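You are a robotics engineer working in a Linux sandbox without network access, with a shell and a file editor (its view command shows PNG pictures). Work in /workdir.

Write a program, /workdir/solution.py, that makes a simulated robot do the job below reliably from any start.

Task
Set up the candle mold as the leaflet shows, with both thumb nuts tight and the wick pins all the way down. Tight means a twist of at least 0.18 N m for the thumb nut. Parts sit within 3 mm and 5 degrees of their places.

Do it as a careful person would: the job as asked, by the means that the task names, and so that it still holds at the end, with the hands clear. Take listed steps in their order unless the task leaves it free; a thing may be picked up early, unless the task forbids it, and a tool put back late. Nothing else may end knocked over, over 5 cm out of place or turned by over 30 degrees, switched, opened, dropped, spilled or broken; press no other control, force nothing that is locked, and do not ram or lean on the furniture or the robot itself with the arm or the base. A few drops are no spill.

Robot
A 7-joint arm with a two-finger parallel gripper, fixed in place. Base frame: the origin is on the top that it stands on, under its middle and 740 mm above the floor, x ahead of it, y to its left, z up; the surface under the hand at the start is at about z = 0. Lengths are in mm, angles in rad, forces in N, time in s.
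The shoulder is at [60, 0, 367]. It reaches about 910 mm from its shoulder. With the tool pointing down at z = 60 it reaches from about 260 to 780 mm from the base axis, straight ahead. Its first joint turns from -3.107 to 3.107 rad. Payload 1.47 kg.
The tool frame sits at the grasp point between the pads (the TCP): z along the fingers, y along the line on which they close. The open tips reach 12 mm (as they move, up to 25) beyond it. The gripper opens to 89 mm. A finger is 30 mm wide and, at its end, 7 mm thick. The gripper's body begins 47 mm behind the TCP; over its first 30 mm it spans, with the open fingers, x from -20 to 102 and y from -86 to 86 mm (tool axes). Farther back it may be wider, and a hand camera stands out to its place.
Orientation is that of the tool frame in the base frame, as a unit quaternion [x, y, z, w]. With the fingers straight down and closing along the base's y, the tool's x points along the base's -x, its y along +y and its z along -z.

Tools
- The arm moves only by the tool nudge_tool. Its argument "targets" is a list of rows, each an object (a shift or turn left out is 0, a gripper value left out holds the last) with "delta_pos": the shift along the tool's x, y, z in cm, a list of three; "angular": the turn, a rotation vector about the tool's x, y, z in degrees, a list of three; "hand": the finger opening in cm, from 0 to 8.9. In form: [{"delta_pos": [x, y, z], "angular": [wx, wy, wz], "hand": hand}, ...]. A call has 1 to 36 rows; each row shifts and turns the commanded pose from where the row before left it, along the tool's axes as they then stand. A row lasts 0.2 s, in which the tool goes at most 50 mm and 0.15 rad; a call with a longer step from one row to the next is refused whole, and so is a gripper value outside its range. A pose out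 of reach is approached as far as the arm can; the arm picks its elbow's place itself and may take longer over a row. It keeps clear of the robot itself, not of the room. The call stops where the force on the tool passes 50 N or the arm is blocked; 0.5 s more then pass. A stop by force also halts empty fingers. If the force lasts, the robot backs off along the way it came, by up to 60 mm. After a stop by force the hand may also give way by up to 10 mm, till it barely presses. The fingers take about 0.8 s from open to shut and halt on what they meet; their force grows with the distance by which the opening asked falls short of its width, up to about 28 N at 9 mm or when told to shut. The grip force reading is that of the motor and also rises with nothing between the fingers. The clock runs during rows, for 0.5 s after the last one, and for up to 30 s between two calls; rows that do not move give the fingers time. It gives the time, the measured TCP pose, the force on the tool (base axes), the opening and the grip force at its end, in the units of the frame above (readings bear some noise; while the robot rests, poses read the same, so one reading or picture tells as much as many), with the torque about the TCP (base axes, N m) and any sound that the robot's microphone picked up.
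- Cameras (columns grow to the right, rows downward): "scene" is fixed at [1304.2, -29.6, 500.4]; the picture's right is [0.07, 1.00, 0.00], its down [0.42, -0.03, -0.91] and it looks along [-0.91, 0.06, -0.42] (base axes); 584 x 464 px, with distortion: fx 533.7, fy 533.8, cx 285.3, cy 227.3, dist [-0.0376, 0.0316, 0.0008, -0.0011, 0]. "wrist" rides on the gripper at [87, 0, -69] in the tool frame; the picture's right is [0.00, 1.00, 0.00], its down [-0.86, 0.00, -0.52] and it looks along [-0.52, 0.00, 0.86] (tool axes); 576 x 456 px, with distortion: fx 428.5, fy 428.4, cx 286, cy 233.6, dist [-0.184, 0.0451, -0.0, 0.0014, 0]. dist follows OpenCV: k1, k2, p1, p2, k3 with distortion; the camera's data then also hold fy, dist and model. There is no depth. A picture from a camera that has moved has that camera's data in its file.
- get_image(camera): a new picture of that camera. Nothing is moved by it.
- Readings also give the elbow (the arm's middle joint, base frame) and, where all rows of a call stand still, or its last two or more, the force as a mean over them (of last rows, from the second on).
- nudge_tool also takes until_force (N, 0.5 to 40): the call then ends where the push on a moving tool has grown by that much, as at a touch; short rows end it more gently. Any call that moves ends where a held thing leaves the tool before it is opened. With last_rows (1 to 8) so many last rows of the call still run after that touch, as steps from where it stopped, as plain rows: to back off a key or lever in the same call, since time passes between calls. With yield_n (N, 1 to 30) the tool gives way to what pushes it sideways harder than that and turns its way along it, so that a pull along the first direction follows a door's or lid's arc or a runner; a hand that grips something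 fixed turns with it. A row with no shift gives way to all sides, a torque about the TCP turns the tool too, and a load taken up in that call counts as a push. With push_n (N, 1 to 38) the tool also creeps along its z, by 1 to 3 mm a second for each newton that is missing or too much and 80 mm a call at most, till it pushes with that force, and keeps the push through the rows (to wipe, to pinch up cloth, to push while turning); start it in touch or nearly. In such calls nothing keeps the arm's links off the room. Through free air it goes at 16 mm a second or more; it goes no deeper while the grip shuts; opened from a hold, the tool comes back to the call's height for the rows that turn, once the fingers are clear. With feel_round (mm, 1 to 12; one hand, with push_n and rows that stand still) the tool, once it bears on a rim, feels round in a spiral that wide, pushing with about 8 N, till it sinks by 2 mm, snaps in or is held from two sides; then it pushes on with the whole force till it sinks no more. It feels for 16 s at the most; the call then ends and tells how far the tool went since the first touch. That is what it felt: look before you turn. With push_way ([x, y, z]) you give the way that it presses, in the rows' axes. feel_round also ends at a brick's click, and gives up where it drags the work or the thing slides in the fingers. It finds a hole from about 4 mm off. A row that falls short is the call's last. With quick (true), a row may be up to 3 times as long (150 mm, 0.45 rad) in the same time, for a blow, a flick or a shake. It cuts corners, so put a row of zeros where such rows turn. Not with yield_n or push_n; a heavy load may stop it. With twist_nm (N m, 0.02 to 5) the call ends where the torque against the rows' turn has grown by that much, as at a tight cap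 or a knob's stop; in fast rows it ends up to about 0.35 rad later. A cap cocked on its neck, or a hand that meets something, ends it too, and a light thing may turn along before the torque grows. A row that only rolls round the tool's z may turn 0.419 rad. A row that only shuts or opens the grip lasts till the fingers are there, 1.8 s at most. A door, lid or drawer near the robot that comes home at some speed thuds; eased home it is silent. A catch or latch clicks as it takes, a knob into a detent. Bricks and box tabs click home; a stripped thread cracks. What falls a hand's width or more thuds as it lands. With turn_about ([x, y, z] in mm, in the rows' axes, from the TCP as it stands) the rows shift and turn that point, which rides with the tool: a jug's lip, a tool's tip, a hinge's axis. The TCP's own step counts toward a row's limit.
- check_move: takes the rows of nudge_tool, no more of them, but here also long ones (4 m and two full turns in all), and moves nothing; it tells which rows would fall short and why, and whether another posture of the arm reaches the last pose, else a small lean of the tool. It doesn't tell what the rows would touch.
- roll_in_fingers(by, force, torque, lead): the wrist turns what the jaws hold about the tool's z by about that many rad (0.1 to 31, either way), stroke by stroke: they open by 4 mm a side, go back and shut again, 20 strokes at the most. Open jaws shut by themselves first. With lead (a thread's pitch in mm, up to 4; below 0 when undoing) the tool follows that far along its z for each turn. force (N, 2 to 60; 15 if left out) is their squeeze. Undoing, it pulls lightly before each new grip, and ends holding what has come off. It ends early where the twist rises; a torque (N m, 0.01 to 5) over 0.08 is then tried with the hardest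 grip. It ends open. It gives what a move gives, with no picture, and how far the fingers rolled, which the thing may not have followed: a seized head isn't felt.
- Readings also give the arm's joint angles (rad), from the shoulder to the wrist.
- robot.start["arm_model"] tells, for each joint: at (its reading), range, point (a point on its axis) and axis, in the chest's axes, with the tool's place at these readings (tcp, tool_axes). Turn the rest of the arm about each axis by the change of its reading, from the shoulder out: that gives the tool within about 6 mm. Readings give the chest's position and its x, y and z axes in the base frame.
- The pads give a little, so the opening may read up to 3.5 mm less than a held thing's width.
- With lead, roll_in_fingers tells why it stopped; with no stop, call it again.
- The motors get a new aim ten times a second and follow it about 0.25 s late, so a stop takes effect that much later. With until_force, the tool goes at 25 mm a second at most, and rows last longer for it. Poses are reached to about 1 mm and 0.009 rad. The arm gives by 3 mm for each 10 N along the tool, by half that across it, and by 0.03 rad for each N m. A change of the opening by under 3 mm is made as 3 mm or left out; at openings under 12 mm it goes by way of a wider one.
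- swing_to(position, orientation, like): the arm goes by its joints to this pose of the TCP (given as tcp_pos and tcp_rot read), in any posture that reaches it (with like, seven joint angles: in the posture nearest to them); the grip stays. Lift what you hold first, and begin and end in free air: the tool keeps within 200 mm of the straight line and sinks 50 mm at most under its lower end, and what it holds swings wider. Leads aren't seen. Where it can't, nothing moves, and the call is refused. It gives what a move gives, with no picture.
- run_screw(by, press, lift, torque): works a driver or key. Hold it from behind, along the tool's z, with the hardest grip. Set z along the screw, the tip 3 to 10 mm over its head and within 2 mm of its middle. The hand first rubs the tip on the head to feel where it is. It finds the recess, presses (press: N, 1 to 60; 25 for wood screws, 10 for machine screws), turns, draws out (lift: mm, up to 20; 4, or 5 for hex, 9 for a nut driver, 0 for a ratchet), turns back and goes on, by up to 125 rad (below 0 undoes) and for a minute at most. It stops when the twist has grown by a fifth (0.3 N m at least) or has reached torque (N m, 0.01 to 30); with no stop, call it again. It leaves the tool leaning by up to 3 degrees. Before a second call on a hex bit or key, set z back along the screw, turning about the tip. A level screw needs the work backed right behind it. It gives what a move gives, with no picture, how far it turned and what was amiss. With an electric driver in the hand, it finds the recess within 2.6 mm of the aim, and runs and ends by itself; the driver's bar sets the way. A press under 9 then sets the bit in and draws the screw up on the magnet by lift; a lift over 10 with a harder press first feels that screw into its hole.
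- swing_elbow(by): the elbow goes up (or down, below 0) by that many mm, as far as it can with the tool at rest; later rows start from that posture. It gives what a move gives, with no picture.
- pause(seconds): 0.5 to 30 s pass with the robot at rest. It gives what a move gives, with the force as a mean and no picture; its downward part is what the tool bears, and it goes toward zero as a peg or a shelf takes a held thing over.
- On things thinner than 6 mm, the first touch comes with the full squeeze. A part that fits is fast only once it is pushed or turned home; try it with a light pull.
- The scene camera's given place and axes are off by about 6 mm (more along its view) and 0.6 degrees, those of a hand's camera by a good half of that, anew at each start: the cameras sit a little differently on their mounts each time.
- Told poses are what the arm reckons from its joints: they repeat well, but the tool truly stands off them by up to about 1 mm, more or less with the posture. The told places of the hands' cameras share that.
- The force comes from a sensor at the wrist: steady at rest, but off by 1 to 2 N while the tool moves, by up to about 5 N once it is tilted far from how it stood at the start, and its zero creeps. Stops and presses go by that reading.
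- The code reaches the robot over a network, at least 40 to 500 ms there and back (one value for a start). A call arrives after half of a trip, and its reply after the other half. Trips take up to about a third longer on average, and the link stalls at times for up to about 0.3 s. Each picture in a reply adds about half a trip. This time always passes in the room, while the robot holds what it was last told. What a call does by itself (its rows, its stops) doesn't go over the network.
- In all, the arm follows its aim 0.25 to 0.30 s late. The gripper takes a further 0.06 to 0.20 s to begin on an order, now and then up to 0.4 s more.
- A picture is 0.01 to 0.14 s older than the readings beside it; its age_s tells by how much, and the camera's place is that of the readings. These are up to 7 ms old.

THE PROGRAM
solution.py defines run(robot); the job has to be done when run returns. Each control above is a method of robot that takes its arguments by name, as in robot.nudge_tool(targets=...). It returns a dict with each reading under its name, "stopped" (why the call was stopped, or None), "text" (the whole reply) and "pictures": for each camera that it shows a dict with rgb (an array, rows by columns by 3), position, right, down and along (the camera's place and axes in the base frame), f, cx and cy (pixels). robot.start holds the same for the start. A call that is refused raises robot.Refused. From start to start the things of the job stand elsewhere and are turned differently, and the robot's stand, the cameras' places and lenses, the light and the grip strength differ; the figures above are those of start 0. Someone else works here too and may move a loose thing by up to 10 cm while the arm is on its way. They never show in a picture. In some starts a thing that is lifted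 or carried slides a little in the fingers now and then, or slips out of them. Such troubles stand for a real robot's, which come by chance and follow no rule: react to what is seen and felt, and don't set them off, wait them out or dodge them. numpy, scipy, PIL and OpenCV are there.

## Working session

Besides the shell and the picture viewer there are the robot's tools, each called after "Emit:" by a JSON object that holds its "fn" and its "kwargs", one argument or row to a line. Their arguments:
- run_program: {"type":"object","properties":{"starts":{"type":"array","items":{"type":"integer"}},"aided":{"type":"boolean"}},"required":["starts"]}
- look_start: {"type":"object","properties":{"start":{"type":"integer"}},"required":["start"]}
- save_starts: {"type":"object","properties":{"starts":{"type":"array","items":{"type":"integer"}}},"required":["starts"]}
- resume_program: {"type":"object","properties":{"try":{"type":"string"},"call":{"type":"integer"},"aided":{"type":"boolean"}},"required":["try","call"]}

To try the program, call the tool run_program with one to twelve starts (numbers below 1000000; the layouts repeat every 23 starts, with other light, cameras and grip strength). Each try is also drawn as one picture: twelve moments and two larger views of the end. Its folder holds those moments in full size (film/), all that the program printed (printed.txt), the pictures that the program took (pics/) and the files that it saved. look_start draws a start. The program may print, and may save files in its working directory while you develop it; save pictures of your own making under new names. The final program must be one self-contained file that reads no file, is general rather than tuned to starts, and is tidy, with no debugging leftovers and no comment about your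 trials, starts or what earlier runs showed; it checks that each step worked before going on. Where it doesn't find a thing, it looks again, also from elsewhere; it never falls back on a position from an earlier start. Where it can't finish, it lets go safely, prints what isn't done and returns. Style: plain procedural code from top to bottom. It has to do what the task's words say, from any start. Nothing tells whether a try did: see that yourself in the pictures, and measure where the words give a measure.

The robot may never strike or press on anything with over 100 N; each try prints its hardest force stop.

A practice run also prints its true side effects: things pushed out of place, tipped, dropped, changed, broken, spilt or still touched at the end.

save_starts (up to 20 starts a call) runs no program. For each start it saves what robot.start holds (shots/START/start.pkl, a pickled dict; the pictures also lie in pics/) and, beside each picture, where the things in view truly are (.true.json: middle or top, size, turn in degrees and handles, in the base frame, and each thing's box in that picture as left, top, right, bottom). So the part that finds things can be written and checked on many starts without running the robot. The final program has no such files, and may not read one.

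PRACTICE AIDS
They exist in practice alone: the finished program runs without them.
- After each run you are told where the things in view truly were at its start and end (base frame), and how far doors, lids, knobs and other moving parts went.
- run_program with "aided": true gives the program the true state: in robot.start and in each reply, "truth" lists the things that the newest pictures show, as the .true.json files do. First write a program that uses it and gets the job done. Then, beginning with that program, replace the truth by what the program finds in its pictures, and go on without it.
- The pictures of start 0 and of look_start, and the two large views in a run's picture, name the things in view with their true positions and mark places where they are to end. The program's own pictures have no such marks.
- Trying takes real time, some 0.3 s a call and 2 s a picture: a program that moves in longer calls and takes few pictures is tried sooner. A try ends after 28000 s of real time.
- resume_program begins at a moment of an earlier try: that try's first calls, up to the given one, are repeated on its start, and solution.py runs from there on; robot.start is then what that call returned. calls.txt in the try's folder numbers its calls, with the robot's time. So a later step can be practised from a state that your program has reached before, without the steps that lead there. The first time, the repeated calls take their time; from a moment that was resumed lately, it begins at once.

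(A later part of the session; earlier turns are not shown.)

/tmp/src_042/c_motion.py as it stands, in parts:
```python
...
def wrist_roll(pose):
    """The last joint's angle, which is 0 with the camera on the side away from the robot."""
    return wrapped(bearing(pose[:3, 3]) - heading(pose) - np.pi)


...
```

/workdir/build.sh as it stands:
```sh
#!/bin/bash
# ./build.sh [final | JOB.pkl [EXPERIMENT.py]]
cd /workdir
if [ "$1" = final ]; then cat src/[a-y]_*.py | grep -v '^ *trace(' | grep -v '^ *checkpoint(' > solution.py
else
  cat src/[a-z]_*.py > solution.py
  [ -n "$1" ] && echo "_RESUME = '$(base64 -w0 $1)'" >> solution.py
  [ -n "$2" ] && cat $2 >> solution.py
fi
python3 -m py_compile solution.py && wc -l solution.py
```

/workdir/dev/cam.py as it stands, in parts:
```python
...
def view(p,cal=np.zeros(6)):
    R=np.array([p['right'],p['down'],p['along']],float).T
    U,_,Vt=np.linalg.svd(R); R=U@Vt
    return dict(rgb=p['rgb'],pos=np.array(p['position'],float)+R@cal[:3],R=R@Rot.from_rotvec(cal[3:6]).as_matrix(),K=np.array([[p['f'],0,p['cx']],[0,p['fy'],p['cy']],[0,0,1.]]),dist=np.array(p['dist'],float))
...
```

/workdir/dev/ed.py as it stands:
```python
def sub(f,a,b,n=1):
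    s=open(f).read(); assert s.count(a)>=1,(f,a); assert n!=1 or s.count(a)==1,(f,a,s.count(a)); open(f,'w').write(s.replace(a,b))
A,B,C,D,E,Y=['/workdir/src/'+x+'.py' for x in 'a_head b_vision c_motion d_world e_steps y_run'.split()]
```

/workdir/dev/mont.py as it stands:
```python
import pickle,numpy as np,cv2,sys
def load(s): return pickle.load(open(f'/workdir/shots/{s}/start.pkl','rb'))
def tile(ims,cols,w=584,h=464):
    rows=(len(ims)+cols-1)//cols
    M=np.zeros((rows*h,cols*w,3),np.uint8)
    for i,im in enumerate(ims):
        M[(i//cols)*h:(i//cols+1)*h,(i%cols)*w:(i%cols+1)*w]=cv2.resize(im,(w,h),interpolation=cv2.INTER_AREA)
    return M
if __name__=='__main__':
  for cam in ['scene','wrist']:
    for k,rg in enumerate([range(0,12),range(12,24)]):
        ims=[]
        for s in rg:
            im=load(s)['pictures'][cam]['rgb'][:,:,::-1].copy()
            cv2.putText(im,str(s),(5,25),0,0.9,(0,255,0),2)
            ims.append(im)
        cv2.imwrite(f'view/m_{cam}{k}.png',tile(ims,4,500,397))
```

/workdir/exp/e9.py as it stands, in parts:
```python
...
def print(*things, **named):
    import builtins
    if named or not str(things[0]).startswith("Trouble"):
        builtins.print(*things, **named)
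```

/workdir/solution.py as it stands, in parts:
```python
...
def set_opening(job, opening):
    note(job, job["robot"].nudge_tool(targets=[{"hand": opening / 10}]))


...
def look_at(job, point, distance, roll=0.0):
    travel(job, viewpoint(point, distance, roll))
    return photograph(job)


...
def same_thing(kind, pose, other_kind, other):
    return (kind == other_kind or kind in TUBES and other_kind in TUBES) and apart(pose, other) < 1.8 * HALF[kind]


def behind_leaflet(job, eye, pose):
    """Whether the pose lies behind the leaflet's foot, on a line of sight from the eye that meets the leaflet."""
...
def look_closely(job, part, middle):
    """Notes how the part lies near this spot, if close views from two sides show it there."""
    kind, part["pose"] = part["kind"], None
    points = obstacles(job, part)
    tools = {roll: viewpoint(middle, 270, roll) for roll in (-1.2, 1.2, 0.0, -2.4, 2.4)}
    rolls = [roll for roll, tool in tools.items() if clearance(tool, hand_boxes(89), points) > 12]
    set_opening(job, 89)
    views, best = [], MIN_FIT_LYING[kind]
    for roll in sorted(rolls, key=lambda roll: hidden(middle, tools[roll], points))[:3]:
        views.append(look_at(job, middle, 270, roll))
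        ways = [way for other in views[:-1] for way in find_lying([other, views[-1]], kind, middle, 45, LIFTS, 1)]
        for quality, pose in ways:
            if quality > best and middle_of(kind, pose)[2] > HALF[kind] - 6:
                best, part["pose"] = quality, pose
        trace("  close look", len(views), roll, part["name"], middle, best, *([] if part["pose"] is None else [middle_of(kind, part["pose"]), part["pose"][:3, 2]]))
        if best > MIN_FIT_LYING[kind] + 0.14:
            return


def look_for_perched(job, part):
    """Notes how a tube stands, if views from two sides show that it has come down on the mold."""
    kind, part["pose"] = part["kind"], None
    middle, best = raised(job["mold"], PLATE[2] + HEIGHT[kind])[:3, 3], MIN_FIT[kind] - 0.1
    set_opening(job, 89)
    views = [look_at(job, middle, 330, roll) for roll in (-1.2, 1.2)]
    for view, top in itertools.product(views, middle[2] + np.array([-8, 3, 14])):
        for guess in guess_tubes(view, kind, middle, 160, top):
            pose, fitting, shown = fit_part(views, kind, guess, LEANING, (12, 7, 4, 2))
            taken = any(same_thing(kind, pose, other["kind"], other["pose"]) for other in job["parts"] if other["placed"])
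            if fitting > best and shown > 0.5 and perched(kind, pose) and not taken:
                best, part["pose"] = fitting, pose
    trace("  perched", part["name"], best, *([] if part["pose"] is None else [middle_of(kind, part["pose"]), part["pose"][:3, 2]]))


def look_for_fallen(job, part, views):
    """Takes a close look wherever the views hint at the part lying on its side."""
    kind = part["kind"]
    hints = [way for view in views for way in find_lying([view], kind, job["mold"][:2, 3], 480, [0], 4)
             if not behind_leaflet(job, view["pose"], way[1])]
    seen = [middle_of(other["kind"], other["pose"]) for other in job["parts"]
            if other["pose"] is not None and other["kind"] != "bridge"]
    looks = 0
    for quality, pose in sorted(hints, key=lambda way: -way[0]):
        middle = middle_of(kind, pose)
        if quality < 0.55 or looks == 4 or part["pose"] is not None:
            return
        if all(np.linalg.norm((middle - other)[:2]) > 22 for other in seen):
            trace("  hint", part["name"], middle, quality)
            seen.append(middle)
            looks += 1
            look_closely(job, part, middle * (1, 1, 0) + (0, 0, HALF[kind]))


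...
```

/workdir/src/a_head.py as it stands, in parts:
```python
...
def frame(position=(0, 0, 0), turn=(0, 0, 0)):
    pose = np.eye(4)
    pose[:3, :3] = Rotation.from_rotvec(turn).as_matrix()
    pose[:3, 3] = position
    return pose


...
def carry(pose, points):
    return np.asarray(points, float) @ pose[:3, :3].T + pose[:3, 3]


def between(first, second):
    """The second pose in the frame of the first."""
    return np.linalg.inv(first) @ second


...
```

```bash
cd /workdir; cat runs/044_start1/trace.txt | head -24; python3 - <<'E'
import pickle,glob
for run in sorted(glob.glob('runs/04[02]_start*'))+sorted(glob.glob('runs/035_start*')):
    try: L=pickle.load(open(run+'/log.pkl','rb'))
    except Exception: continue
    for i,(n,a,r) in enumerate(L):
        s=r.get('stopped')
        if s and ('50' in s or 'passed' in s or 'force' in s and 'grown' not in s and 'touch' not in s):
            print(run,i+1,n,{k:v for k,v in a.items() if k!='targets'},s[:160],r['tcp_pos'],r['ft_force'])
E
```

```text
[169] == 4 t 359.00
[172]   confirm round tube [ 0.23 -0.59  0.16] -0.02 fit 1.00 1.00
[172]   confirm square tube [-0.33  0.08  2.2 ] -0.85 fit 0.41 1.00
[172]   confirm hexagonal tube [ 0.09 -0.46  0.87] 0.33 fit 1.00 1.00
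[175]   confirm square tube [-2.89  0.43  2.85] -0.92 fit 0.44 1.00
[182]   perched square tube 1.00 [526.81 114.85  53.26] [0.11 0.1  0.99]
[182]   plan square tube 0.61 tilt -0.00 0.15 at [-0.98  0.   -7.96] rolls -0.54 -0.55
[185]   check every row is in reach
[190]   gripped 46.70 moved [-0.23  0.35 -0.4 ] fit 0.95
[195]   in hand 0.79
[200]   in hand 0.64
[200]   slid? [ 0.9   0.1  -0.27] [-1.47 -8.45  2.43] 0.91
[200]   seat 0 0 0.57 [-1.7, -0.7, -0.5]
[204]   confirm square tube [0.64 0.49 1.08] 0.03 fit 1.00 1.00
[204] == 5 t 421.30
[204]   plan bridge 2.23 tilt -0.00 0.00 at [ 0.    0.   13.35] rolls -0.68 -0.55
[207]   check every row is in reach
[208]   seen [-0.36 -0.43  0.  ] [-0.  0.  0.]
[213]   gripped 25.90 moved [ 0.56 -0.11  0.63] fit 0.76
[218]   in hand 0.78
[227]   in hand 0.79
[227]   seat 0 0 0.33 [-0.4, 0.5, 0.9]
[231]   confirm bridge [-0.21  0.14  1.05] -0.05 fit 0.88 0.77
[231] == 6 t 473.70
runs/042_start0 46 nudge_tool {'until_force': 8} stopped in row 7: the force on the tool changed by as much as was asked; the commanded pose now lies on the row's line, as far along as the tool got [378.0, 93.0, 72.4] [0.3, 0.0, 0.6]
runs/042_start0 69 nudge_tool {'until_force': 8} stopped in row 7: the force on the tool changed by as much as was asked; the commanded pose now lies on the row's line, as far along as the tool got [449.6, 93.0, 72.3] [-0.9, -0.3, 0.7]
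runs/042_start0 91 nudge_tool {'until_force': 8} stopped in row 7: the force on the tool changed by as much as was asked; the commanded pose now lies on the row's line, as far along as the tool got [524.3, 92.9, 76.1] [-0.4, -0.5, 0.2]
runs/042_start0 117 nudge_tool {'until_force': 12} stopped in row 11: the force on the tool changed by as much as was asked; the commanded pose now lies on the row's line, as far along as the tool got [450.1, 93.2, 109.5] [-0.1, -0.3, 0.6]
runs/042_start0 182 nudge_tool {'until_force': 3} stopped in row 6: the force on the tool changed by as much as was asked; the commanded pose now lies on the row's line, as far along as the tool got [325.2, 92.1, 129.1] [2.7, -0.9, -1.0]
runs/042_start0 184 nudge_tool {'until_force': 11} stopped in row 6: the force on the tool changed by as much as was asked; the commanded pose now lies on the row's line, as far along as the tool got [324.7, 93.8, 128.5] [0.1, 0.0, 0.8]
runs/042_start0 247 nudge_tool {'until_force': 4} stopped in row 16: the force on the tool changed by as much as was asked; the commanded pose now lies on the row's line, as far along as the tool got [625.7, -127.8, 27.8] [-0.3, -0.4, 0.2]
runs/042_start0 265 nudge_tool {'until_force': 4} stopped in row 16: the force on the tool changed by as much as was asked; the commanded pose now lies on the row's line, as far along as the tool got [588.0, -166.1, 29.1] [-0.2, 0.2, 0.2]
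runs/042_start0 289 nudge_tool {'until_force': 4} stopped in row 10: the force on the tool changed by as much as was asked; the commanded pose now lies on the row's line, as far along as the tool got [519.8, -119.6, 25.7] [-0.7, 0.4, 0.4]
runs/042_start0 309 nudge_tool {'until_force': 3} stopped in row 5: the force on the tool passed its limit at 50 N (the readings are from after the stop); the commanded pose is now the measured one [575.0, 92.4, 130.8] [0.2, -0.2, -0.4]
runs/042_start0 311 nudge_tool {'until_force': 11} stopped in row 8: the force on the tool changed by as much as was asked; the commanded pose now lies on the row's line, as far along as the tool got [574.9, 93.7, 128.4] [-2.6, -0.1, -1.6]
runs/042_start0 373 nudge_tool {'until_force': 3} stopped in row 16: the force on the tool changed by as much as was asked; the commanded pose now lies on the row's line, as far along as the tool got [394.6, 102.1, 197.4] [0.4, 0.3, 0.4]
runs/042_start0 376 nudge_tool {'until_force': 3} stopped in row 7: the force on the tool changed by as much as was asked; the commanded pose now lies on the row's line, as far along as the tool got [397.0, 103.4, 197.3] [0.3, 0.3, 0.1]
runs/042_start0 379 nudge_tool {'until_force': 3} stopped in row 7: the force on the tool changed by as much as was asked; the commanded pose now lies on the row's line, as far along as the tool got [392.9, 101.7, 197.3] [0.4, 0.4, 0.3]
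runs/042_start0 382 nudge_tool {'until_force': 3} stopped in row 7: the force on the tool changed by as much as was asked; the commanded pose now lies on the row's line, as far along as the tool got [395.7, 100.3, 197.5] [0.3, 0.1, 0.7]
runs/042_start0 385 nudge_tool {'until_force': 3} stopped in row 8: the force on the tool changed by as much as was asked; the commanded pose now lies on the row's line, as far along as the tool got [394.0, 104.4, 197.3] [0.1, 0.3, 0.6]
runs/042_start0 388 nudge_tool {'until_force': 3} stopped in row 7: the force on the tool changed by as much as was asked; the commanded pose now lies on the row's line, as far along as the tool got [398.7, 102.2, 197.5] [0.0, 0.1, 0.5]
runs/042_start0 401 nudge_tool {'until_force': 6} stopped in row 11: the force on the tool changed by as much as was asked; the commanded pose now lies on the row's line, as far along as the tool got [377.3, 93.1, 145.5] [0.2, 0.0, 0.7]
runs/042_start0 418 nudge_tool {'until_force': 3} stopped in row 17: the force on the tool changed by as much as was asked; the commanded pose now lies on the row's line, as far along as the tool got [447.0, 91.9, 205.7] [0.3, -0.1, 0.8]
runs/042_start0 431 nudge_tool {'until_force': 6} stopped in row 12: the force on the tool changed by as much as was asked; the commanded pose now lies on the row's line, as far along as the tool got [449.7, 92.6, 145.5] [0.2, -0.3, 1.0]
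runs/042_start0 457 nudge_tool {'until_force': 6} stopped in row 12: the force on the tool changed by as much as was asked; the commanded pose now lies on the row's line, as far along as the tool got [521.8, 92.0, 145.7] [0.4, -0.1, 1.0]
runs/042_start1 46 nudge_tool {'until_force': 8} stopped in row 7: the force on the tool changed by as much as was asked; the commanded pose now lies on the row's line, as far along as the tool got [573.4, 162.3, 72.5] [-0.8, 0.0, 0.4]
runs/042_start1 82 nudge_tool {'until_force': 8} stopped in row 7: the force on the tool changed by as much as was asked; the commanded pose now lies on the row's line, as far along as the tool got [524.1, 111.3, 72.0] [-0.6, -0.1, 0.5]
runs/042_start1 143 nudge_tool {'until_force': 4} stopped in row 13: the force on the tool changed by as much as was asked; the commanded pose now lies on the row's line, as far along as the tool got [487.4, 257.2, 43.1] [-1.0, -1.4, 1.4]
runs/042_start1 164 nudge_tool {'until_force': 8} stopped in row 7: the force on the tool changed by as much as was asked; the commanded pose now lies on the row's line, as far along as the tool got [472.4, 60.5, 72.2] [-0.6, 0.2, -0.1]
runs/042_start1 279 swing_to {'position': [650.9431040910946, -314.8079867347142, 185.66385232440217], 'like': [-0.48948071929976095, 0.0, 0.0, 2.2, 0.0, 0.9, 1.1268393506166507], 'orientation': [-0.6908299281425914, 0.7230172960465759, 4.4272040866580676e-17, -4.230113301275103e-17]} the force on the tool passed its limit at 50 N (the readings are from after the stop); the commanded pose is now the measured one [683.4, -248.5, 206.1] [-6.0, 1.6, 1.7]
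runs/042_start10 46 nudge_tool {'until_force': 8} stopped in row 6: the force on the tool changed by as much as was asked; the commanded pose now lies on the row's line, as far along as the tool got [279.1, 193.1, 70.9] [-0.2, 0.5, 0.0]
runs/042_start10 83 nudge_tool {'until_force': 8} stopped in row 6: the force on the tool changed by as much as was asked; the commanded pose now lies on the row's line, as far along as the tool got [352.2, 194.0, 77.8] [1.0, -1.2, 0.4]
runs/042_start10 139 nudge_tool {'until_force': 8} stopped in row 7: the force on the tool changed by as much as was asked; the commanded pose now lies on the row's line, as far along as the tool got [422.4, 194.3, 72.3] [-0.2, 0.1, 0.4]
runs/042_start10 165 nudge_tool {'until_force': 12} stopped in row 11: the force on the tool changed by as much as was asked; the commanded pose now lies on the row's line, as far along as the tool got [355.4, 194.4, 113.7] [-0.5, 0.5, 0.5]
runs/042_start10 243 nudge_tool {'until_force': 4} stopped in row 16: the force on the tool changed by as much as was asked; the commanded pose now lies on the row's line, as far along as the tool got [653.1, 25.3, 27.9] [-0.3, 0.2, 0.8]
runs/042_start10 261 nudge_tool {'until_force': 4} stopped in row 13: the force on the tool changed by as much as was asked; the commanded pose now lies on the row's line, as far along as the tool got [615.0, 87.5, 31.3] [0.2, 0.3, 0.4]
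runs/042_start10 276 nudge_tool {'until_force': 5} stopped in row 35: the force on the tool changed by as much as was asked; the commanded pose now lies on the row's line, as far along as the tool got [591.9, 63.3, 30.0] [0.9, -0.2, 0.8]
runs/042_start10 359 nudge_tool {'until_force': 4} stopped in row 16: the force on the tool changed by as much as was asked; the commanded pose now lies on the row's line, as far along as the tool got [594.1, 22.6, 36.7] [0.4, 0.3, 0.8]
runs/042_start10 387 nudge_tool {'until_force': 4} stopped in row 10: the force on the tool changed by as much as was asked; the commanded pose now lies on the row's line, as far along as the tool got [652.3, 6.6, 28.3] [0.7, 0.8, 0.8]
runs/042_start10 407 nudge_tool {'until_force': 3} stopped in row 5: the force on the tool changed by as much as was asked; the commanded pose now lies on the row's line, as far along as the tool got [477.1, 192.6, 130.5] [-1.6, -2.0, 0.9]
runs/042_start10 409 nudge_tool {'until_force': 11} stopped in row 6: the force on the tool changed by as much as was asked; the commanded pose now lies on the row's line, as far along as the tool got [476.3, 194.4, 130.0] [1.2, 0.2, 0.6]
runs/042_start10 429 nudge_tool {'until_force': 3} stopped in row 6: the force on the tool changed by as much as was asked; the commanded pose now lies on the row's line, as far along as the tool got [282.3, 196.1, 220.4] [0.2, 0.3, 0.9]
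runs/042_start10 433 nudge_tool {'until_force': 3} stopped in row 7: the force on the tool changed by as much as was asked; the commanded pose now lies on the row's line, as far along as the tool got [280.8, 194.3, 220.3] [0.3, 0.1, 0.8]
runs/042_start10 437 nudge_tool {'until_force': 3} stopped in row 8: the force on the tool changed by as much as was asked; the commanded pose now lies on the row's line, as far along as the tool got [284.5, 198.3, 220.4] [0.4, 0.3, 0.9]
runs/042_start10 441 nudge_tool {'until_force': 3} stopped in row 7: the force on the tool changed by as much as was asked; the commanded pose now lies on the row's line, as far along as the tool got [281.1, 198.0, 220.6] [0.5, 0.3, 1.3]
runs/042_start10 445 nudge_tool {'until_force': 3} stopped in row 7: the force on the tool changed by as much as was asked; the commanded pose now lies on the row's line, as far along as the tool got [284.0, 194.8, 220.4] [0.4, 0.3, 0.9]
runs/042_start10 449 nudge_tool {'until_force': 3} stopped in row 7: the force on the tool changed by as much as was asked; the commanded pose now lies on the row's line, as far along as the tool got [279.5, 196.2, 220.4] [0.3, 0.3, 0.6]
runs/042_start10 453 nudge_tool {'until_force': 3} stopped in row 7: the force on the tool changed by as much as was asked; the commanded pose now lies on the row's line, as far along as the tool got [282.5, 193.2, 220.4] [0.3, 0.3, 0.7]
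runs/042_start10 457 nudge_tool {'until_force': 3} stopped in row 7: the force on the tool changed by as much as was asked; the commanded pose now lies on the row's line, as far along as the tool got [282.8, 199.7, 220.5] [0.6, 0.2, 0.9]
runs/042_start10 461 nudge_tool {'until_force': 3} stopped in row 7: the force on the tool changed by as much as was asked; the commanded pose now lies on the row's line, as far along as the tool got [285.7, 196.3, 220.3] [0.3, 0.5, 0.9]
runs/042_start10 465 nudge_tool {'until_force': 3} stopped in row 7: the force on the tool changed by as much as was asked; the commanded pose now lies on the row's line, as far along as the tool got [279.6, 192.8, 220.4] [0.3, 0.5, 0.8]
runs/042_start10 469 nudge_tool {'until_force': 3} stopped in row 7: the force on the tool changed by as much as was asked; the commanded pose now lies on the row's line, as far along as the tool got [286.1, 200.3, 220.4] [0.3, 0.2, 0.5]
runs/042_start10 473 nudge_tool {'until_force': 3} stopped in row 8: the force on the tool changed by as much as was asked; the commanded pose now lies on the row's line, as far along as the tool got [278.3, 194.4, 220.4] [0.3, 0.2, 0.7]
runs/042_start10 477 nudge_tool {'until_force': 3} stopped in row 7: the force on the tool changed by as much as was asked; the commanded pose now lies on the row's line, as far along as the tool got [280.9, 191.6, 220.2] [0.5, 0.4, 0.7]
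runs/042_start10 481 nudge_tool {'until_force': 3} stopped in row 7: the force on the tool changed by as much as was asked; the commanded pose now lies on the row's line, as far along as the tool got [285.1, 201.9, 220.1] [0.4, 0.0, 0.8]
runs/042_start10 485 nudge_tool {'until_force': 3} stopped in row 7: the force on the tool changed by as much as was asked; the commanded pose now lies on the row's line, as far along as the tool got [288.0, 198.8, 220.4] [0.4, 0.1, 0.8]
runs/042_start10 489 nudge_tool {'until_force': 3} stopped in row 7: the force on the tool changed by as much as was asked; the commanded pose now lies on the row's line, as far along as the tool got [276.5, 190.6, 220.6] [0.5, -0.1, 0.8]
runs/042_start10 493 nudge_tool {'until_force': 3} stopped in row 7: the force on the tool changed by as much as was asked; the commanded pose now lies on the row's line, as far along as the tool got [287.2, 201.3, 220.6] [0.4, 0.1, 0.8]
runs/042_start10 497 nudge_tool {'until_force': 3} stopped in row 7: the force on the tool changed by as much as was asked; the commanded pose now lies on the row's line, as far along as the tool got [274.6, 191.8, 220.5] [0.4, 0.0, 0.7]
runs/042_start10 501 nudge_tool {'until_force': 3} stopped in row 7: the force on the tool changed by as much as was asked; the commanded pose now lies on the row's line, as far along as the tool got [277.7, 188.9, 220.7] [0.4, -0.1, 0.8]
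runs/042_start10 505 nudge_tool {'until_force': 3} stopped in row 7: the force on the tool changed by as much as was asked; the commanded pose now lies on the row's line, as far along as the tool got [285.6, 202.6, 220.8] [0.3, 0.0, 0.9]
runs/042_start10 509 nudge_tool {'until_force': 3} stopped in row 7: the force on the tool changed by as much as was asked; the commanded pose now lies on the row's line, as far along as the tool got [288.5, 199.9, 220.8] [0.3, 0.1, 0.8]
< truncated lines 84-401 >
... on the row's line, as far along as the tool got [518.0, 92.3, 205.7] [0.1, 0.3, 0.9]
runs/035_start161 531 nudge_tool {'until_force': 3} stopped in row 7: the force on the tool changed by as much as was asked; the commanded pose now lies on the row's line, as far along as the tool got [521.0, 92.8, 205.7] [0.3, 0.7, 0.5]
runs/035_start161 535 nudge_tool {'until_force': 3} stopped in row 7: the force on the tool changed by as much as was asked; the commanded pose now lies on the row's line, as far along as the tool got [516.2, 92.0, 205.5] [0.3, 0.4, 0.6]
runs/035_start161 539 nudge_tool {'until_force': 3} stopped in row 7: the force on the tool changed by as much as was asked; the commanded pose now lies on the row's line, as far along as the tool got [523.5, 94.0, 205.7] [0.2, 0.3, 0.7]
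runs/035_start161 543 nudge_tool {'until_force': 3} stopped in row 7: the force on the tool changed by as much as was asked; the commanded pose now lies on the row's line, as far along as the tool got [514.2, 91.1, 205.7] [0.0, 0.4, 0.9]
runs/035_start161 547 nudge_tool {'until_force': 3} stopped in row 7: the force on the tool changed by as much as was asked; the commanded pose now lies on the row's line, as far along as the tool got [525.9, 94.7, 205.7] [0.2, 0.4, 0.8]
runs/035_start161 551 nudge_tool {'until_force': 3} stopped in row 7: the force on the tool changed by as much as was asked; the commanded pose now lies on the row's line, as far along as the tool got [511.8, 91.0, 205.8] [0.2, 0.3, 0.7]
runs/035_start161 556 nudge_tool {'until_force': 8} stopped in row 25: the force on the tool changed by as much as was asked; the commanded pose now lies on the row's line, as far along as the tool got [517.6, 92.2, 126.0] [-0.8, 0.8, 0.7]
runs/035_start161 564 nudge_tool {'until_force': 6} stopped in row 11: the force on the tool changed by as much as was asked; the commanded pose now lies on the row's line, as far along as the tool got [521.9, 95.1, 145.2] [0.4, 0.2, 0.5]
runs/035_start162 46 nudge_tool {'until_force': 8} stopped in row 7: the force on the tool changed by as much as was asked; the commanded pose now lies on the row's line, as far along as the tool got [576.5, 161.9, 72.5] [-0.9, 0.2, 1.2]
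runs/035_start162 68 nudge_tool {'until_force': 8} stopped in row 7: the force on the tool changed by as much as was asked; the commanded pose now lies on the row's line, as far along as the tool got [526.0, 111.1, 72.4] [-0.7, 0.5, 0.5]
runs/035_start162 90 nudge_tool {'until_force': 8} stopped in row 7: the force on the tool changed by as much as was asked; the commanded pose now lies on the row's line, as far along as the tool got [474.8, 59.9, 72.1] [-0.5, 0.5, 0.7]
runs/035_start162 136 nudge_tool {'until_force': 12} stopped in row 11: the force on the tool changed by as much as was asked; the commanded pose now lies on the row's line, as far along as the tool got [525.6, 111.1, 109.7] [-0.9, 0.0, 0.9]
runs/035_start162 159 nudge_tool {'until_force': 11} stopped in row 7: the force on the tool changed by as much as was asked; the commanded pose now lies on the row's line, as far along as the tool got [614.1, 198.7, 128.5] [-6.8, -1.5, -2.2]
runs/035_start162 180 nudge_tool {'until_force': 4} stopped in row 15: the force on the tool changed by as much as was asked; the commanded pose now lies on the row's line, as far along as the tool got [359.2, 181.2, 30.3] [-0.2, 0.1, 0.5]
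runs/035_start162 201 nudge_tool {'until_force': 11} stopped in row 6: the force on the tool changed by as much as was asked; the commanded pose now lies on the row's line, as far along as the tool got [437.5, 21.9, 129.4] [-4.8, -1.9, 0.2]
runs/035_start162 303 nudge_tool {'until_force': 6} stopped in row 11: the force on the tool changed by as much as was asked; the commanded pose now lies on the row's line, as far along as the tool got [476.7, 60.6, 145.7] [0.2, 0.3, 2.1]
runs/035_start162 329 nudge_tool {'until_force': 6} stopped in row 11: the force on the tool changed by as much as was asked; the commanded pose now lies on the row's line, as far along as the tool got [527.7, 111.8, 145.5] [0.1, 0.4, 1.6]
runs/035_start162 356 nudge_tool {'until_force': 6} stopped in row 11: the force on the tool changed by as much as was asked; the commanded pose now lies on the row's line, as far along as the tool got [579.1, 162.4, 145.6] [0.0, 0.0, 1.7]
runs/035_start163 46 nudge_tool {'until_force': 4} stopped in row 16: the force on the tool changed by as much as was asked; the commanded pose now lies on the row's line, as far along as the tool got [335.3, -434.7, 32.1] [0.4, -0.2, 0.7]
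runs/035_start163 68 nudge_tool {'until_force': 8} stopped in row 7: the force on the tool changed by as much as was asked; the commanded pose now lies on the row's line, as far along as the tool got [442.0, -95.8, 75.6] [-0.3, 0.0, 0.4]
runs/035_start163 90 nudge_tool {'until_force': 8} stopped in row 7: the force on the tool changed by as much as was asked; the commanded pose now lies on the row's line, as far along as the tool got [490.8, -146.8, 72.2] [0.0, 0.5, 0.6]
runs/035_start163 112 nudge_tool {'until_force': 8} stopped in row 7: the force on the tool changed by as much as was asked; the commanded pose now lies on the row's line, as far along as the tool got [541.2, -198.0, 72.2] [0.0, 0.5, 0.5]
runs/035_start163 138 nudge_tool {'until_force': 12} stopped in row 11: the force on the tool changed by as much as was asked; the commanded pose now lies on the row's line, as far along as the tool got [490.9, -146.9, 109.5] [0.5, 0.3, 0.6]
runs/035_start163 160 nudge_tool {'until_force': 11} stopped in row 7: the force on the tool changed by as much as was asked; the commanded pose now lies on the row's line, as far along as the tool got [401.5, -58.4, 128.6] [-0.4, 0.4, -0.6]
runs/035_start163 184 nudge_tool {'until_force': 11} stopped in row 8: the force on the tool changed by as much as was asked; the commanded pose now lies on the row's line, as far along as the tool got [578.2, -235.0, 129.2] [0.0, 0.2, -0.6]
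runs/035_start163 277 nudge_tool {'until_force': 3} stopped in row 17: the force on the tool changed by as much as was asked; the commanded pose now lies on the row's line, as far along as the tool got [439.8, -96.9, 205.7] [0.1, -0.3, 0.2]
runs/035_start163 281 nudge_tool {'until_force': 3} stopped in row 7: the force on the tool changed by as much as was asked; the commanded pose now lies on the row's line, as far along as the tool got [442.6, -97.5, 205.6] [0.0, -0.3, 0.2]
runs/035_start163 286 nudge_tool {'until_force': 8} stopped in row 24: the force on the tool changed by as much as was asked; the commanded pose now lies on the row's line, as far along as the tool got [439.1, -95.8, 130.6] [-1.8, 2.2, -0.3]
runs/035_start163 294 nudge_tool {'until_force': 6} stopped in row 12: the force on the tool changed by as much as was asked; the commanded pose now lies on the row's line, as far along as the tool got [441.9, -96.7, 145.6] [0.2, -0.1, 0.1]
runs/035_start163 311 nudge_tool {'until_force': 3} stopped in row 15: the force on the tool changed by as much as was asked; the commanded pose now lies on the row's line, as far along as the tool got [489.0, -146.7, 206.8] [0.7, -0.4, 0.1]
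runs/035_start163 315 nudge_tool {'until_force': 3} stopped in row 7: the force on the tool changed by as much as was asked; the commanded pose now lies on the row's line, as far along as the tool got [492.2, -147.5, 207.0] [0.4, 0.0, 0.0]
runs/035_start163 319 nudge_tool {'until_force': 3} stopped in row 7: the force on the tool changed by as much as was asked; the commanded pose now lies on the row's line, as far along as the tool got [487.0, -146.0, 206.8] [0.7, 0.0, 0.1]
runs/035_start163 323 nudge_tool {'until_force': 3} stopped in row 8: the force on the tool changed by as much as was asked; the commanded pose now lies on the row's line, as far along as the tool got [494.6, -148.1, 206.9] [0.6, -0.2, -0.4]
runs/035_start163 328 nudge_tool {'until_force': 8} stopped in row 25: the force on the tool changed by as much as was asked; the commanded pose now lies on the row's line, as far along as the tool got [488.3, -145.8, 126.9] [-0.7, 0.9, 0.1]
runs/035_start163 336 nudge_tool {'until_force': 6} stopped in row 11: the force on the tool changed by as much as was asked; the commanded pose now lies on the row's line, as far along as the tool got [492.6, -147.2, 145.5] [0.4, 0.1, 0.0]
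runs/035_start163 362 nudge_tool {'until_force': 6} stopped in row 11: the force on the tool changed by as much as was asked; the commanded pose now lies on the row's line, as far along as the tool got [542.9, -198.7, 145.6] [0.7, -0.1, -0.1]
runs/035_start164 46 nudge_tool {'until_force': 8} stopped in row 7: the force on the tool changed by as much as was asked; the commanded pose now lies on the row's line, as far along as the tool got [291.8, 520.6, 75.9] [-0.5, -0.4, 0.9]
runs/035_start164 68 nudge_tool {'until_force': 8} stopped in row 7: the force on the tool changed by as much as was asked; the commanded pose now lies on the row's line, as far along as the tool got [293.2, 449.6, 72.2] [-0.3, -0.3, 0.4]
runs/035_start164 90 nudge_tool {'until_force': 8} stopped in row 7: the force on the tool changed by as much as was asked; the commanded pose now lies on the row's line, as far along as the tool got [293.3, 378.1, 71.9] [-0.4, -0.2, 0.5]
runs/035_start164 117 nudge_tool {'until_force': 12} stopped in row 11: the force on the tool changed by as much as was asked; the commanded pose now lies on the row's line, as far along as the tool got [293.6, 450.1, 109.2] [0.1, 0.3, 0.3]
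runs/035_start164 142 nudge_tool {'until_force': 11} stopped in row 9: the force on the tool changed by as much as was asked; the commanded pose now lies on the row's line, as far along as the tool got [294.1, 575.0, 128.3] [-4.0, -3.5, -1.4]
runs/035_start164 166 nudge_tool {'until_force': 11} stopped in row 7: the force on the tool changed by as much as was asked; the commanded pose now lies on the row's line, as far along as the tool got [293.2, 325.2, 128.7] [-4.6, -3.3, -0.8]
runs/035_start164 267 nudge_tool {'until_force': 6} stopped in row 11: the force on the tool changed by as much as was asked; the commanded pose now lies on the row's line, as far along as the tool got [294.0, 379.7, 145.8] [-0.4, -0.1, 0.6]
runs/035_start164 285 nudge_tool {'until_force': 8} stopped in row 25: the force on the tool changed by as much as was asked; the commanded pose now lies on the row's line, as far along as the tool got [294.4, 451.7, 125.5] [-0.5, -1.6, 0.9]
runs/035_start164 293 nudge_tool {'until_force': 6} stopped in row 11: the force on the tool changed by as much as was asked; the commanded pose now lies on the row's line, as far along as the tool got [295.0, 451.4, 145.7] [-0.4, -0.2, 0.4]
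runs/035_start164 319 nudge_tool {'until_force': 6} stopped in row 12: the force on the tool changed by as much as was asked; the commanded pose now lies on the row's line, as far along as the tool got [295.3, 523.5, 145.7] [-0.2, 0.2, 0.4]
runs/035_start180 46 nudge_tool {'until_force': 8} stopped in row 7: the force on the tool changed by as much as was asked; the commanded pose now lies on the row's line, as far along as the tool got [377.1, 292.0, 71.5] [0.0, -0.3, 0.9]
runs/035_start180 68 nudge_tool {'until_force': 8} stopped in row 7: the force on the tool changed by as much as was asked; the commanded pose now lies on the row's line, as far along as the tool got [449.5, 292.1, 71.9] [0.3, -0.5, 0.7]
runs/035_start180 90 nudge_tool {'until_force': 8} stopped in row 7: the force on the tool changed by as much as was asked; the commanded pose now lies on the row's line, as far along as the tool got [521.5, 292.1, 72.1] [0.1, -0.2, 1.0]
runs/035_start180 117 nudge_tool {'until_force': 12} stopped in row 11: the force on the tool changed by as much as was asked; the commanded pose now lies on the row's line, as far along as the tool got [448.7, 292.3, 109.6] [1.5, -0.1, 0.8]
runs/035_start180 141 nudge_tool {'turn_about': [-1.0236542643089024, -0.5005801349504395, 0.0], 'push_n': 4} stopped in row 5: the force on the tool passed its limit at 50 N (the readings are from after the stop); the commanded pose is now the measured one [324.6, 293.5, 129.0] [0.0, -0.4, -0.9]
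runs/035_start180 148 nudge_tool {'until_force': 11} stopped in row 6: the force on the tool changed by as much as was asked; the commanded pose now lies on the row's line, as far along as the tool got [325.5, 292.0, 128.7] [3.9, 0.7, 0.1]
runs/035_start180 169 nudge_tool {'until_force': 11} stopped in row 8: the force on the tool changed by as much as was asked; the commanded pose now lies on the row's line, as far along as the tool got [574.3, 293.3, 128.6] [3.9, 1.1, -0.7]
runs/035_start180 272 nudge_tool {'until_force': 8} stopped in row 25: the force on the tool changed by as much as was asked; the commanded pose now lies on the row's line, as far along as the tool got [375.6, 290.3, 126.1] [-1.1, -0.5, 0.8]
runs/035_start180 280 nudge_tool {'until_force': 6} stopped in row 11: the force on the tool changed by as much as was asked; the commanded pose now lies on the row's line, as far along as the tool got [376.6, 291.9, 145.4] [0.3, -0.4, 1.0]
runs/035_start180 297 nudge_tool {'until_force': 3} stopped in row 16: the force on the tool changed by as much as was asked; the commanded pose now lies on the row's line, as far along as the tool got [445.9, 289.2, 205.6] [0.5, -0.5, 0.5]
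runs/035_start180 301 nudge_tool {'until_force': 3} stopped in row 7: the force on the tool changed by as much as was asked; the commanded pose now lies on the row's line, as far along as the tool got [448.2, 290.1, 205.4] [0.8, -0.2, 0.9]
runs/035_start180 314 nudge_tool {'until_force': 6} stopped in row 12: the force on the tool changed by as much as was asked; the commanded pose now lies on the row's line, as far along as the tool got [449.7, 291.8, 145.5] [0.4, -0.2, 1.4]
runs/035_start180 331 nudge_tool {'until_force': 3} stopped in row 17: the force on the tool changed by as much as was asked; the commanded pose now lies on the row's line, as far along as the tool got [522.4, 284.8, 207.5] [1.1, -0.2, 0.9]
runs/035_start180 336 nudge_tool {'until_force': 8} stopped in row 25: the force on the tool changed by as much as was asked; the commanded pose now lies on the row's line, as far along as the tool got [522.0, 285.9, 127.5] [-0.1, 0.0, 1.0]
runs/035_start180 345 nudge_tool {'until_force': 6} stopped in row 11: the force on the tool changed by as much as was asked; the commanded pose now lies on the row's line, as far along as the tool got [521.3, 291.8, 145.7] [0.0, -0.4, 1.0]
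```

```bash
cd /workdir; cat > dev/t42.py <<'E'
exec(open('/workdir/dev/lib.py').read())
L=pickle.load(open('runs/042_start1/log.pkl','rb'))
job=pickle.load(open('runs/042_start1/job_169.pkl','rb'))[2]
board,reach=job['leaflet']; print(board,reach); print('mold in board',between(board,job['mold'])[:3,3])
for i in range(272,281):
    n,a,r=L[i]
    if 'tcp_pos' in r:
        T=frame(r['tcp_pos'],Rotation.from_quat(r['tcp_rot']).as_rotvec())
        print(i+1,n,r['tcp_pos'],'in board',between(board,T)[:3,3],'cam',carry(between(board,T),(112,0,-70)),'roll',round(wrist_roll(T),2),r['joint angles'])
E
python3 dev/t42.py; grep -n "^\[2[67][0-9]\]" runs/042_start1/trace.txt | cut -c1-150; python3 - <<'E'
import pickle,glob
for run in sorted(glob.glob('/workdir/runs/0[2-4]*_start*')):
    try: L=pickle.load(open(run+'/log.pkl','rb'))
    except Exception: continue
    for i,(n,a,r) in enumerate(L):
        s=r.get('stopped')
        if s and 'limit at 50' in s and 'push_n' not in a and a.get('until_force')!=3: print(run[14:],i+1,n,a.get('until_force'),r['tcp_pos'])
E
```

```text
[[ -0.76   0.25  -0.6  671.15]
 [ -0.65  -0.29   0.7  -28.17]
 [  0.     0.92   0.39   0.  ]
 [  0.     0.     0.     1.  ]] 234.32680306183985
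mold in board [ 20.36 -78.94 186.7 ]
273 nudge_tool [375.0, -30.0, 333.2] in board [225.19 232.   306.91] cam [221.   339.92 230.89] roll 0.73 [-0.103, -0.534, 0.007, 2.515, 0.003, 1.164, 0.721]
275 swing_to [678.4, 282.2, 332.9] in board [-208.52  217.05  341.49] cam [-241.25  323.34  270.24] roll 0.99 [0.41, 0.869, 0.042, 0.742, -0.033, 1.527, 0.998]
276 nudge_tool [678.6, 281.8, 333.2] in board [-208.41  217.5   341.21] cam [-241.14  323.78  269.96] roll 0.99 [0.41, 0.867, 0.044, 0.745, -0.033, 1.525, 0.997]
278 nudge_tool [678.6, 281.8, 333.2] in board [-208.41  217.5   341.21] cam [-241.14  323.78  269.96] roll 0.99 [0.41, 0.867, 0.044, 0.745, -0.033, 1.525, 0.997]
279 swing_to [683.4, -248.5, 206.1] in board [134.86 257.85 -80.62] cam [ 203.12  355.76 -137.17] roll 1.11 [-0.386, 0.817, 0.0, 1.197, 0.026, 1.115, 1.094]
280 nudge_tool [684.1, -248.1, 206.4] in board [134.07 258.19 -80.65] cam [ 202.94  355.61 -137.3 ] roll 1.12 [-0.386, 0.822, 0.0, 1.187, 0.03, 1.124, 1.1]
281 swing_to [526.6, 112.8, 281.6] in board [ 17.11 181.03 294.96] cam [-56.98 290.27 299.36] roll 0.0 [0.171, -0.101, 0.065, 2.409, 0.017, 0.504, -0.012]
89:[262]   close look 2 -1.20 square tube [612.89 187.15  23.5 ] 0.62
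90:[265]   close look 3 0.00 square tube [612.89 187.15  23.5 ] 0.62
91:[277]   hint square tube [ 653.33 -262.35   12.8 ] 0.69
92:[279] !! RuntimeError('a swing was stopped: the force on the tool passed its limit at 50 N (the readings are from after the stop); the commanded po
042_start1 279 swing_to None [683.4, -248.5, 206.1]
```

```bash
cd /workdir; cat > dev/t43.py <<'E'
exec(open('/workdir/dev/lib.py').read())
rows={}
for run in sorted(glob.glob('runs/03[145]_start*')+glob.glob('runs/02[69]_start*')+glob.glob('runs/042_start*')):
    js=sorted(glob.glob(run+'/job_*.pkl'),key=lambda f:int(f.split('_')[-1][:-4]))
    if not js: continue
    job=pickle.load(open(js[0],'rb'))[2]
    if job.get('leaflet') is None: print(run,'no leaflet'); continue
    board,reach=job['leaflet']
    z=[carry(np.linalg.inv(board),p['pose'][:3,3]*(1,1,0)) for p in job['parts'] if p['pose'] is not None]
    m=min(z,key=lambda v:v[2])
    rows.setdefault(int(run.split('start')[1])%23,[]).append(f"({m[0]:.0f},{m[2]:.0f}|{reach:.0f})")
for k in sorted(rows): print(k,' '.join(rows[k]))
E
python3 dev/t43.py
```

```text
0 (-4,70|221) (-5,71|222) (-4,69|221) (-4,70|221)
1 (10,88|230) (10,87|230) (10,87|230) (5,87|234)
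2 (105,85|262) (82,87|229) (67,88|230)
3 (-37,91|220) (-34,89|222) (-32,89|220) (-31,91|220)
4 (289,34|220) (289,34|220)
5 (212,52|221) (210,53|221) (211,54|223)
6 (89,49|220) (86,47|222)
7 (47,71|220) (48,71|220) (44,73|222)
8 (-21,124|220) (-21,124|220)
9 (-242,48|220) (-240,49|222)
10 (-327,16|231) (-337,15|221) (-336,20|223)
11 (309,86|220) (307,87|222)
12 (308,80|222) (308,79|222) (306,80|220)
13 (199,51|220) (200,51|222)
14 (273,-14|225) (278,-15|231) (276,-15|228) (280,-17|232)
15 (-234,52|223) (-232,52|221) (-232,56|221)
16 (228,82|223) (226,82|221) (226,82|221)
17 (95,89|225) (93,89|223) (94,88|223) (92,89|221)
18 (122,97|222) (122,97|222) (122,97|222)
19 (-32,68|222) (-27,70|222) (-27,70|222) (-31,72|226) (-28,70|224)
20 (152,60|221) (150,60|221) (151,60|221) (149,60|221)
21 (328,11|237) (317,15|221) (328,9|245)
22 (8,92|220) (5,91|222) (6,93|222) (5,94|222)
```

```bash
cd /workdir; python3 - <<'E'
exec(open('/workdir/dev/ed.py').read())
sub(D,'''             if not behind_leaflet(job, view["pose"], way[1])]
''','''             if not any(behind_leaflet(job, eye, way[1]) for eye in (view["pose"], job["mold"]))]
''')
sub(D,'''    set_opening(job, 89)
    views = [look_at(job, middle, 330, roll) for roll in (-1.2, 1.2)]
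''','''    placed = [(other["kind"], other["pose"]) for other in job["parts"] if other["placed"]]
    set_opening(job, 89)
    views = [look_at(job, middle, 330, roll) for roll in (-1.2, 1.2)]
''')
sub(D,'''            taken = any(same_thing(kind, pose, other["kind"], other["pose"]) for other in job["parts"] if other["placed"])
''','''            taken = any(same_thing(kind, pose, *thing) for thing in placed)
''')
E
./build.sh final; awk 'length>120{print FILENAME": "FNR}' solution.py; grep -n "trace\|checkpoint\|pickle\|open(\|truth" solution.py; python3 - <<'E'
import ast,collections
src=open('/workdir/solution.py').read(); tree=ast.parse(src)
loads=collections.Counter(n.id for n in ast.walk(tree) if isinstance(n,ast.Name) and isinstance(n.ctx,ast.Load))
for n in tree.body:
    if isinstance(n,ast.FunctionDef):
        if not loads[n.name]: print('unused function',n.name)
        l={x.id for x in ast.walk(n) if isinstance(x,ast.Name) and isinstance(x.ctx,ast.Load)}
        s={x.id for x in ast.walk(n) if isinstance(x,ast.Name) and isinstance(x.ctx,ast.Store)}|{a.arg for a in n.args.args}
        if s-l-{'_'}: print(n.name,'unused',s-l-{'_'})
    elif isinstance(n,ast.Assign):
        for x in ast.walk(n):
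            if isinstance(x,ast.Name) and isinstance(x.ctx,ast.Store) and not loads[x.id]: print('unused const',x.id)
E
diff fallback_final_040.py solution.py | head -150
```

```text
1750 solution.py
unused function run
25a26
> # A part that rests on something else lies higher, and a tube with flats may then be rolled about its axis.
26a28
> ROLLS = {"square tube": (0, 0.52, -0.52), "hexagonal tube": (0, 0.52, -0.52)}
95c97,98
< LYING = np.array([8.0, 30.0, 30.0, 0.5, 0.2, 0.02])
---
> LEANING = np.array([30.0, 30.0, 10.0, 0.2, 0.2, 0.5])
> LYING = np.array([8.0, 30.0, 30.0, 0.5, 0.2, 0.2])
163a167,171
> def perched(kind, pose):
>     """Whether this is a tube that stands or leans on something other than the bench."""
>     return kind in TUBES and upright(pose) and pose[2, 3] > HEIGHT[kind] + 3
> 
> 
178a187,191
> def rolled(kind, pose):
>     """The ways in which a part that lies like this may be rolled about its axis."""
>     return [pose @ level(0, 0, 0, roll) for roll in ROLLS.get(kind, (0,))]
> 
> 
587c600
<     return ramp(blue, -0.45, -0.25) * ramp(blue, 0.2, 0.1)
---
>     return ramp(blue, -0.45, -0.25) * ramp(blue, 0.2, 0.1) * ramp(image[..., 1], 55, 75)
606a620
>     reaches = (18, 12, 7, 4, 2) if kind in TUBES else (7, 5, 3, 2)
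619,620c633,635
<                 pose, fitting, shown = fit_part(views, kind, guess, LYING, (7, 5, 3, 2))
<                 found.append((fitting * min(1, shown / 0.6), pose))
---
>                 for way in rolled(kind, guess):
>                     pose, fitting, shown = fit_part(views, kind, way, LYING, reaches)
>                     found.append((fitting * min(1, shown / 0.6), turned_like(kind, pose, guess)))
969a985,999
> def look_for_perched(job, part):
>     """Notes how a tube stands, if views from two sides show that it has come down on the mold."""
>     kind, part["pose"] = part["kind"], None
>     middle, best = raised(job["mold"], PLATE[2] + HEIGHT[kind])[:3, 3], MIN_FIT[kind] - 0.1
>     placed = [(other["kind"], other["pose"]) for other in job["parts"] if other["placed"]]
>     set_opening(job, 89)
>     views = [look_at(job, middle, 330, roll) for roll in (-1.2, 1.2)]
>     for view, top in itertools.product(views, middle[2] + np.array([-8, 3, 14])):
>         for guess in guess_tubes(view, kind, middle, 160, top):
>             pose, fitting, shown = fit_part(views, kind, guess, LEANING, (12, 7, 4, 2))
>             taken = any(same_thing(kind, pose, *thing) for thing in placed)
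>             if fitting > best and shown > 0.5 and perched(kind, pose) and not taken:
>                 best, part["pose"] = fitting, pose
> 
> 
974c1004
<              if not behind_leaflet(job, view["pose"], way[1])]
---
>              if not any(behind_leaflet(job, eye, way[1]) for eye in (view["pose"], job["mold"]))]
1215,1216c1245,1247
<     lain = [pose for pose in lain
<             if awkwardness(kind, pose, grip_on_fallen(kind, pose, 0, FALLEN_TILTS[0]), points) < 1.2]
---
>     lain = [way for pose in lain
>             if awkwardness(kind, pose, grip_on_fallen(kind, pose, 0, FALLEN_TILTS[0]), points) < 1.2
>             for way in rolled(kind, pose)]
1240c1271
<     return 0.8 * job["width"] - 2 < job["opening"] < job["width"] + 2.5
---
>     return 0.7 * job["width"] - 1.5 < job["opening"] < job["width"] + 2.5
1256c1287
<     if not upright(planned) or in_bridge(part):
---
>     if not upright(planned) or perched(part["kind"], planned) or in_bridge(part):
1295,1296c1326,1328
<     move(job, [lifted_clear(kind, pose) @ grip], opening=job["width"] + PLAY[kind])
<     if feel_way(job, grasp[2, 3] - job["aim"][2, 3], 5) and job["tool"][2, 3] > grasp[2, 3] + 2:
---
>     approach = (pose[:3, 2] if upright(pose) else np.array([0, 0, 1])) * (lifted_clear(kind, pose) - pose)[2, 3]
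>     move(job, [frame(approach) @ grasp], opening=job["width"] + PLAY[kind])
>     if feel_towards(job, grasp, 5, 4.0) and job["tool"][2, 3] > grasp[2, 3] + 2:
1345a1378,1379
>         if kind in TUBES and (part["pose"] is None or perched(kind, part["pose"])):
>             look_for_perched(job, part)
1364c1398
<         put_down(job)
---
>         put_down(job, None if direct else target)
1395,1396c1429,1430
< def put_down(job):
<     """Sets the held part on the bench where there is room, upright if the grip allows it."""
---
> def put_down(job, planned=None):
>     """Sets the held part on the bench where there is room, upright if the grip allows it, or else as planned."""
1400c1434
<     place = next((place for cost, place in ways if cost < np.inf), None)
---
>     place = next((place for cost, place in ways if cost < np.inf), planned)
```

```bash
cd /workdir; cp solution.py /workdir/final_045.py; rm -rf /tmp/src_045; cp -r src /tmp/src_045; md5sum solution.py
```

```text
1b3b17f9711e9f307254fa8019a0e3a8  solution.py
```

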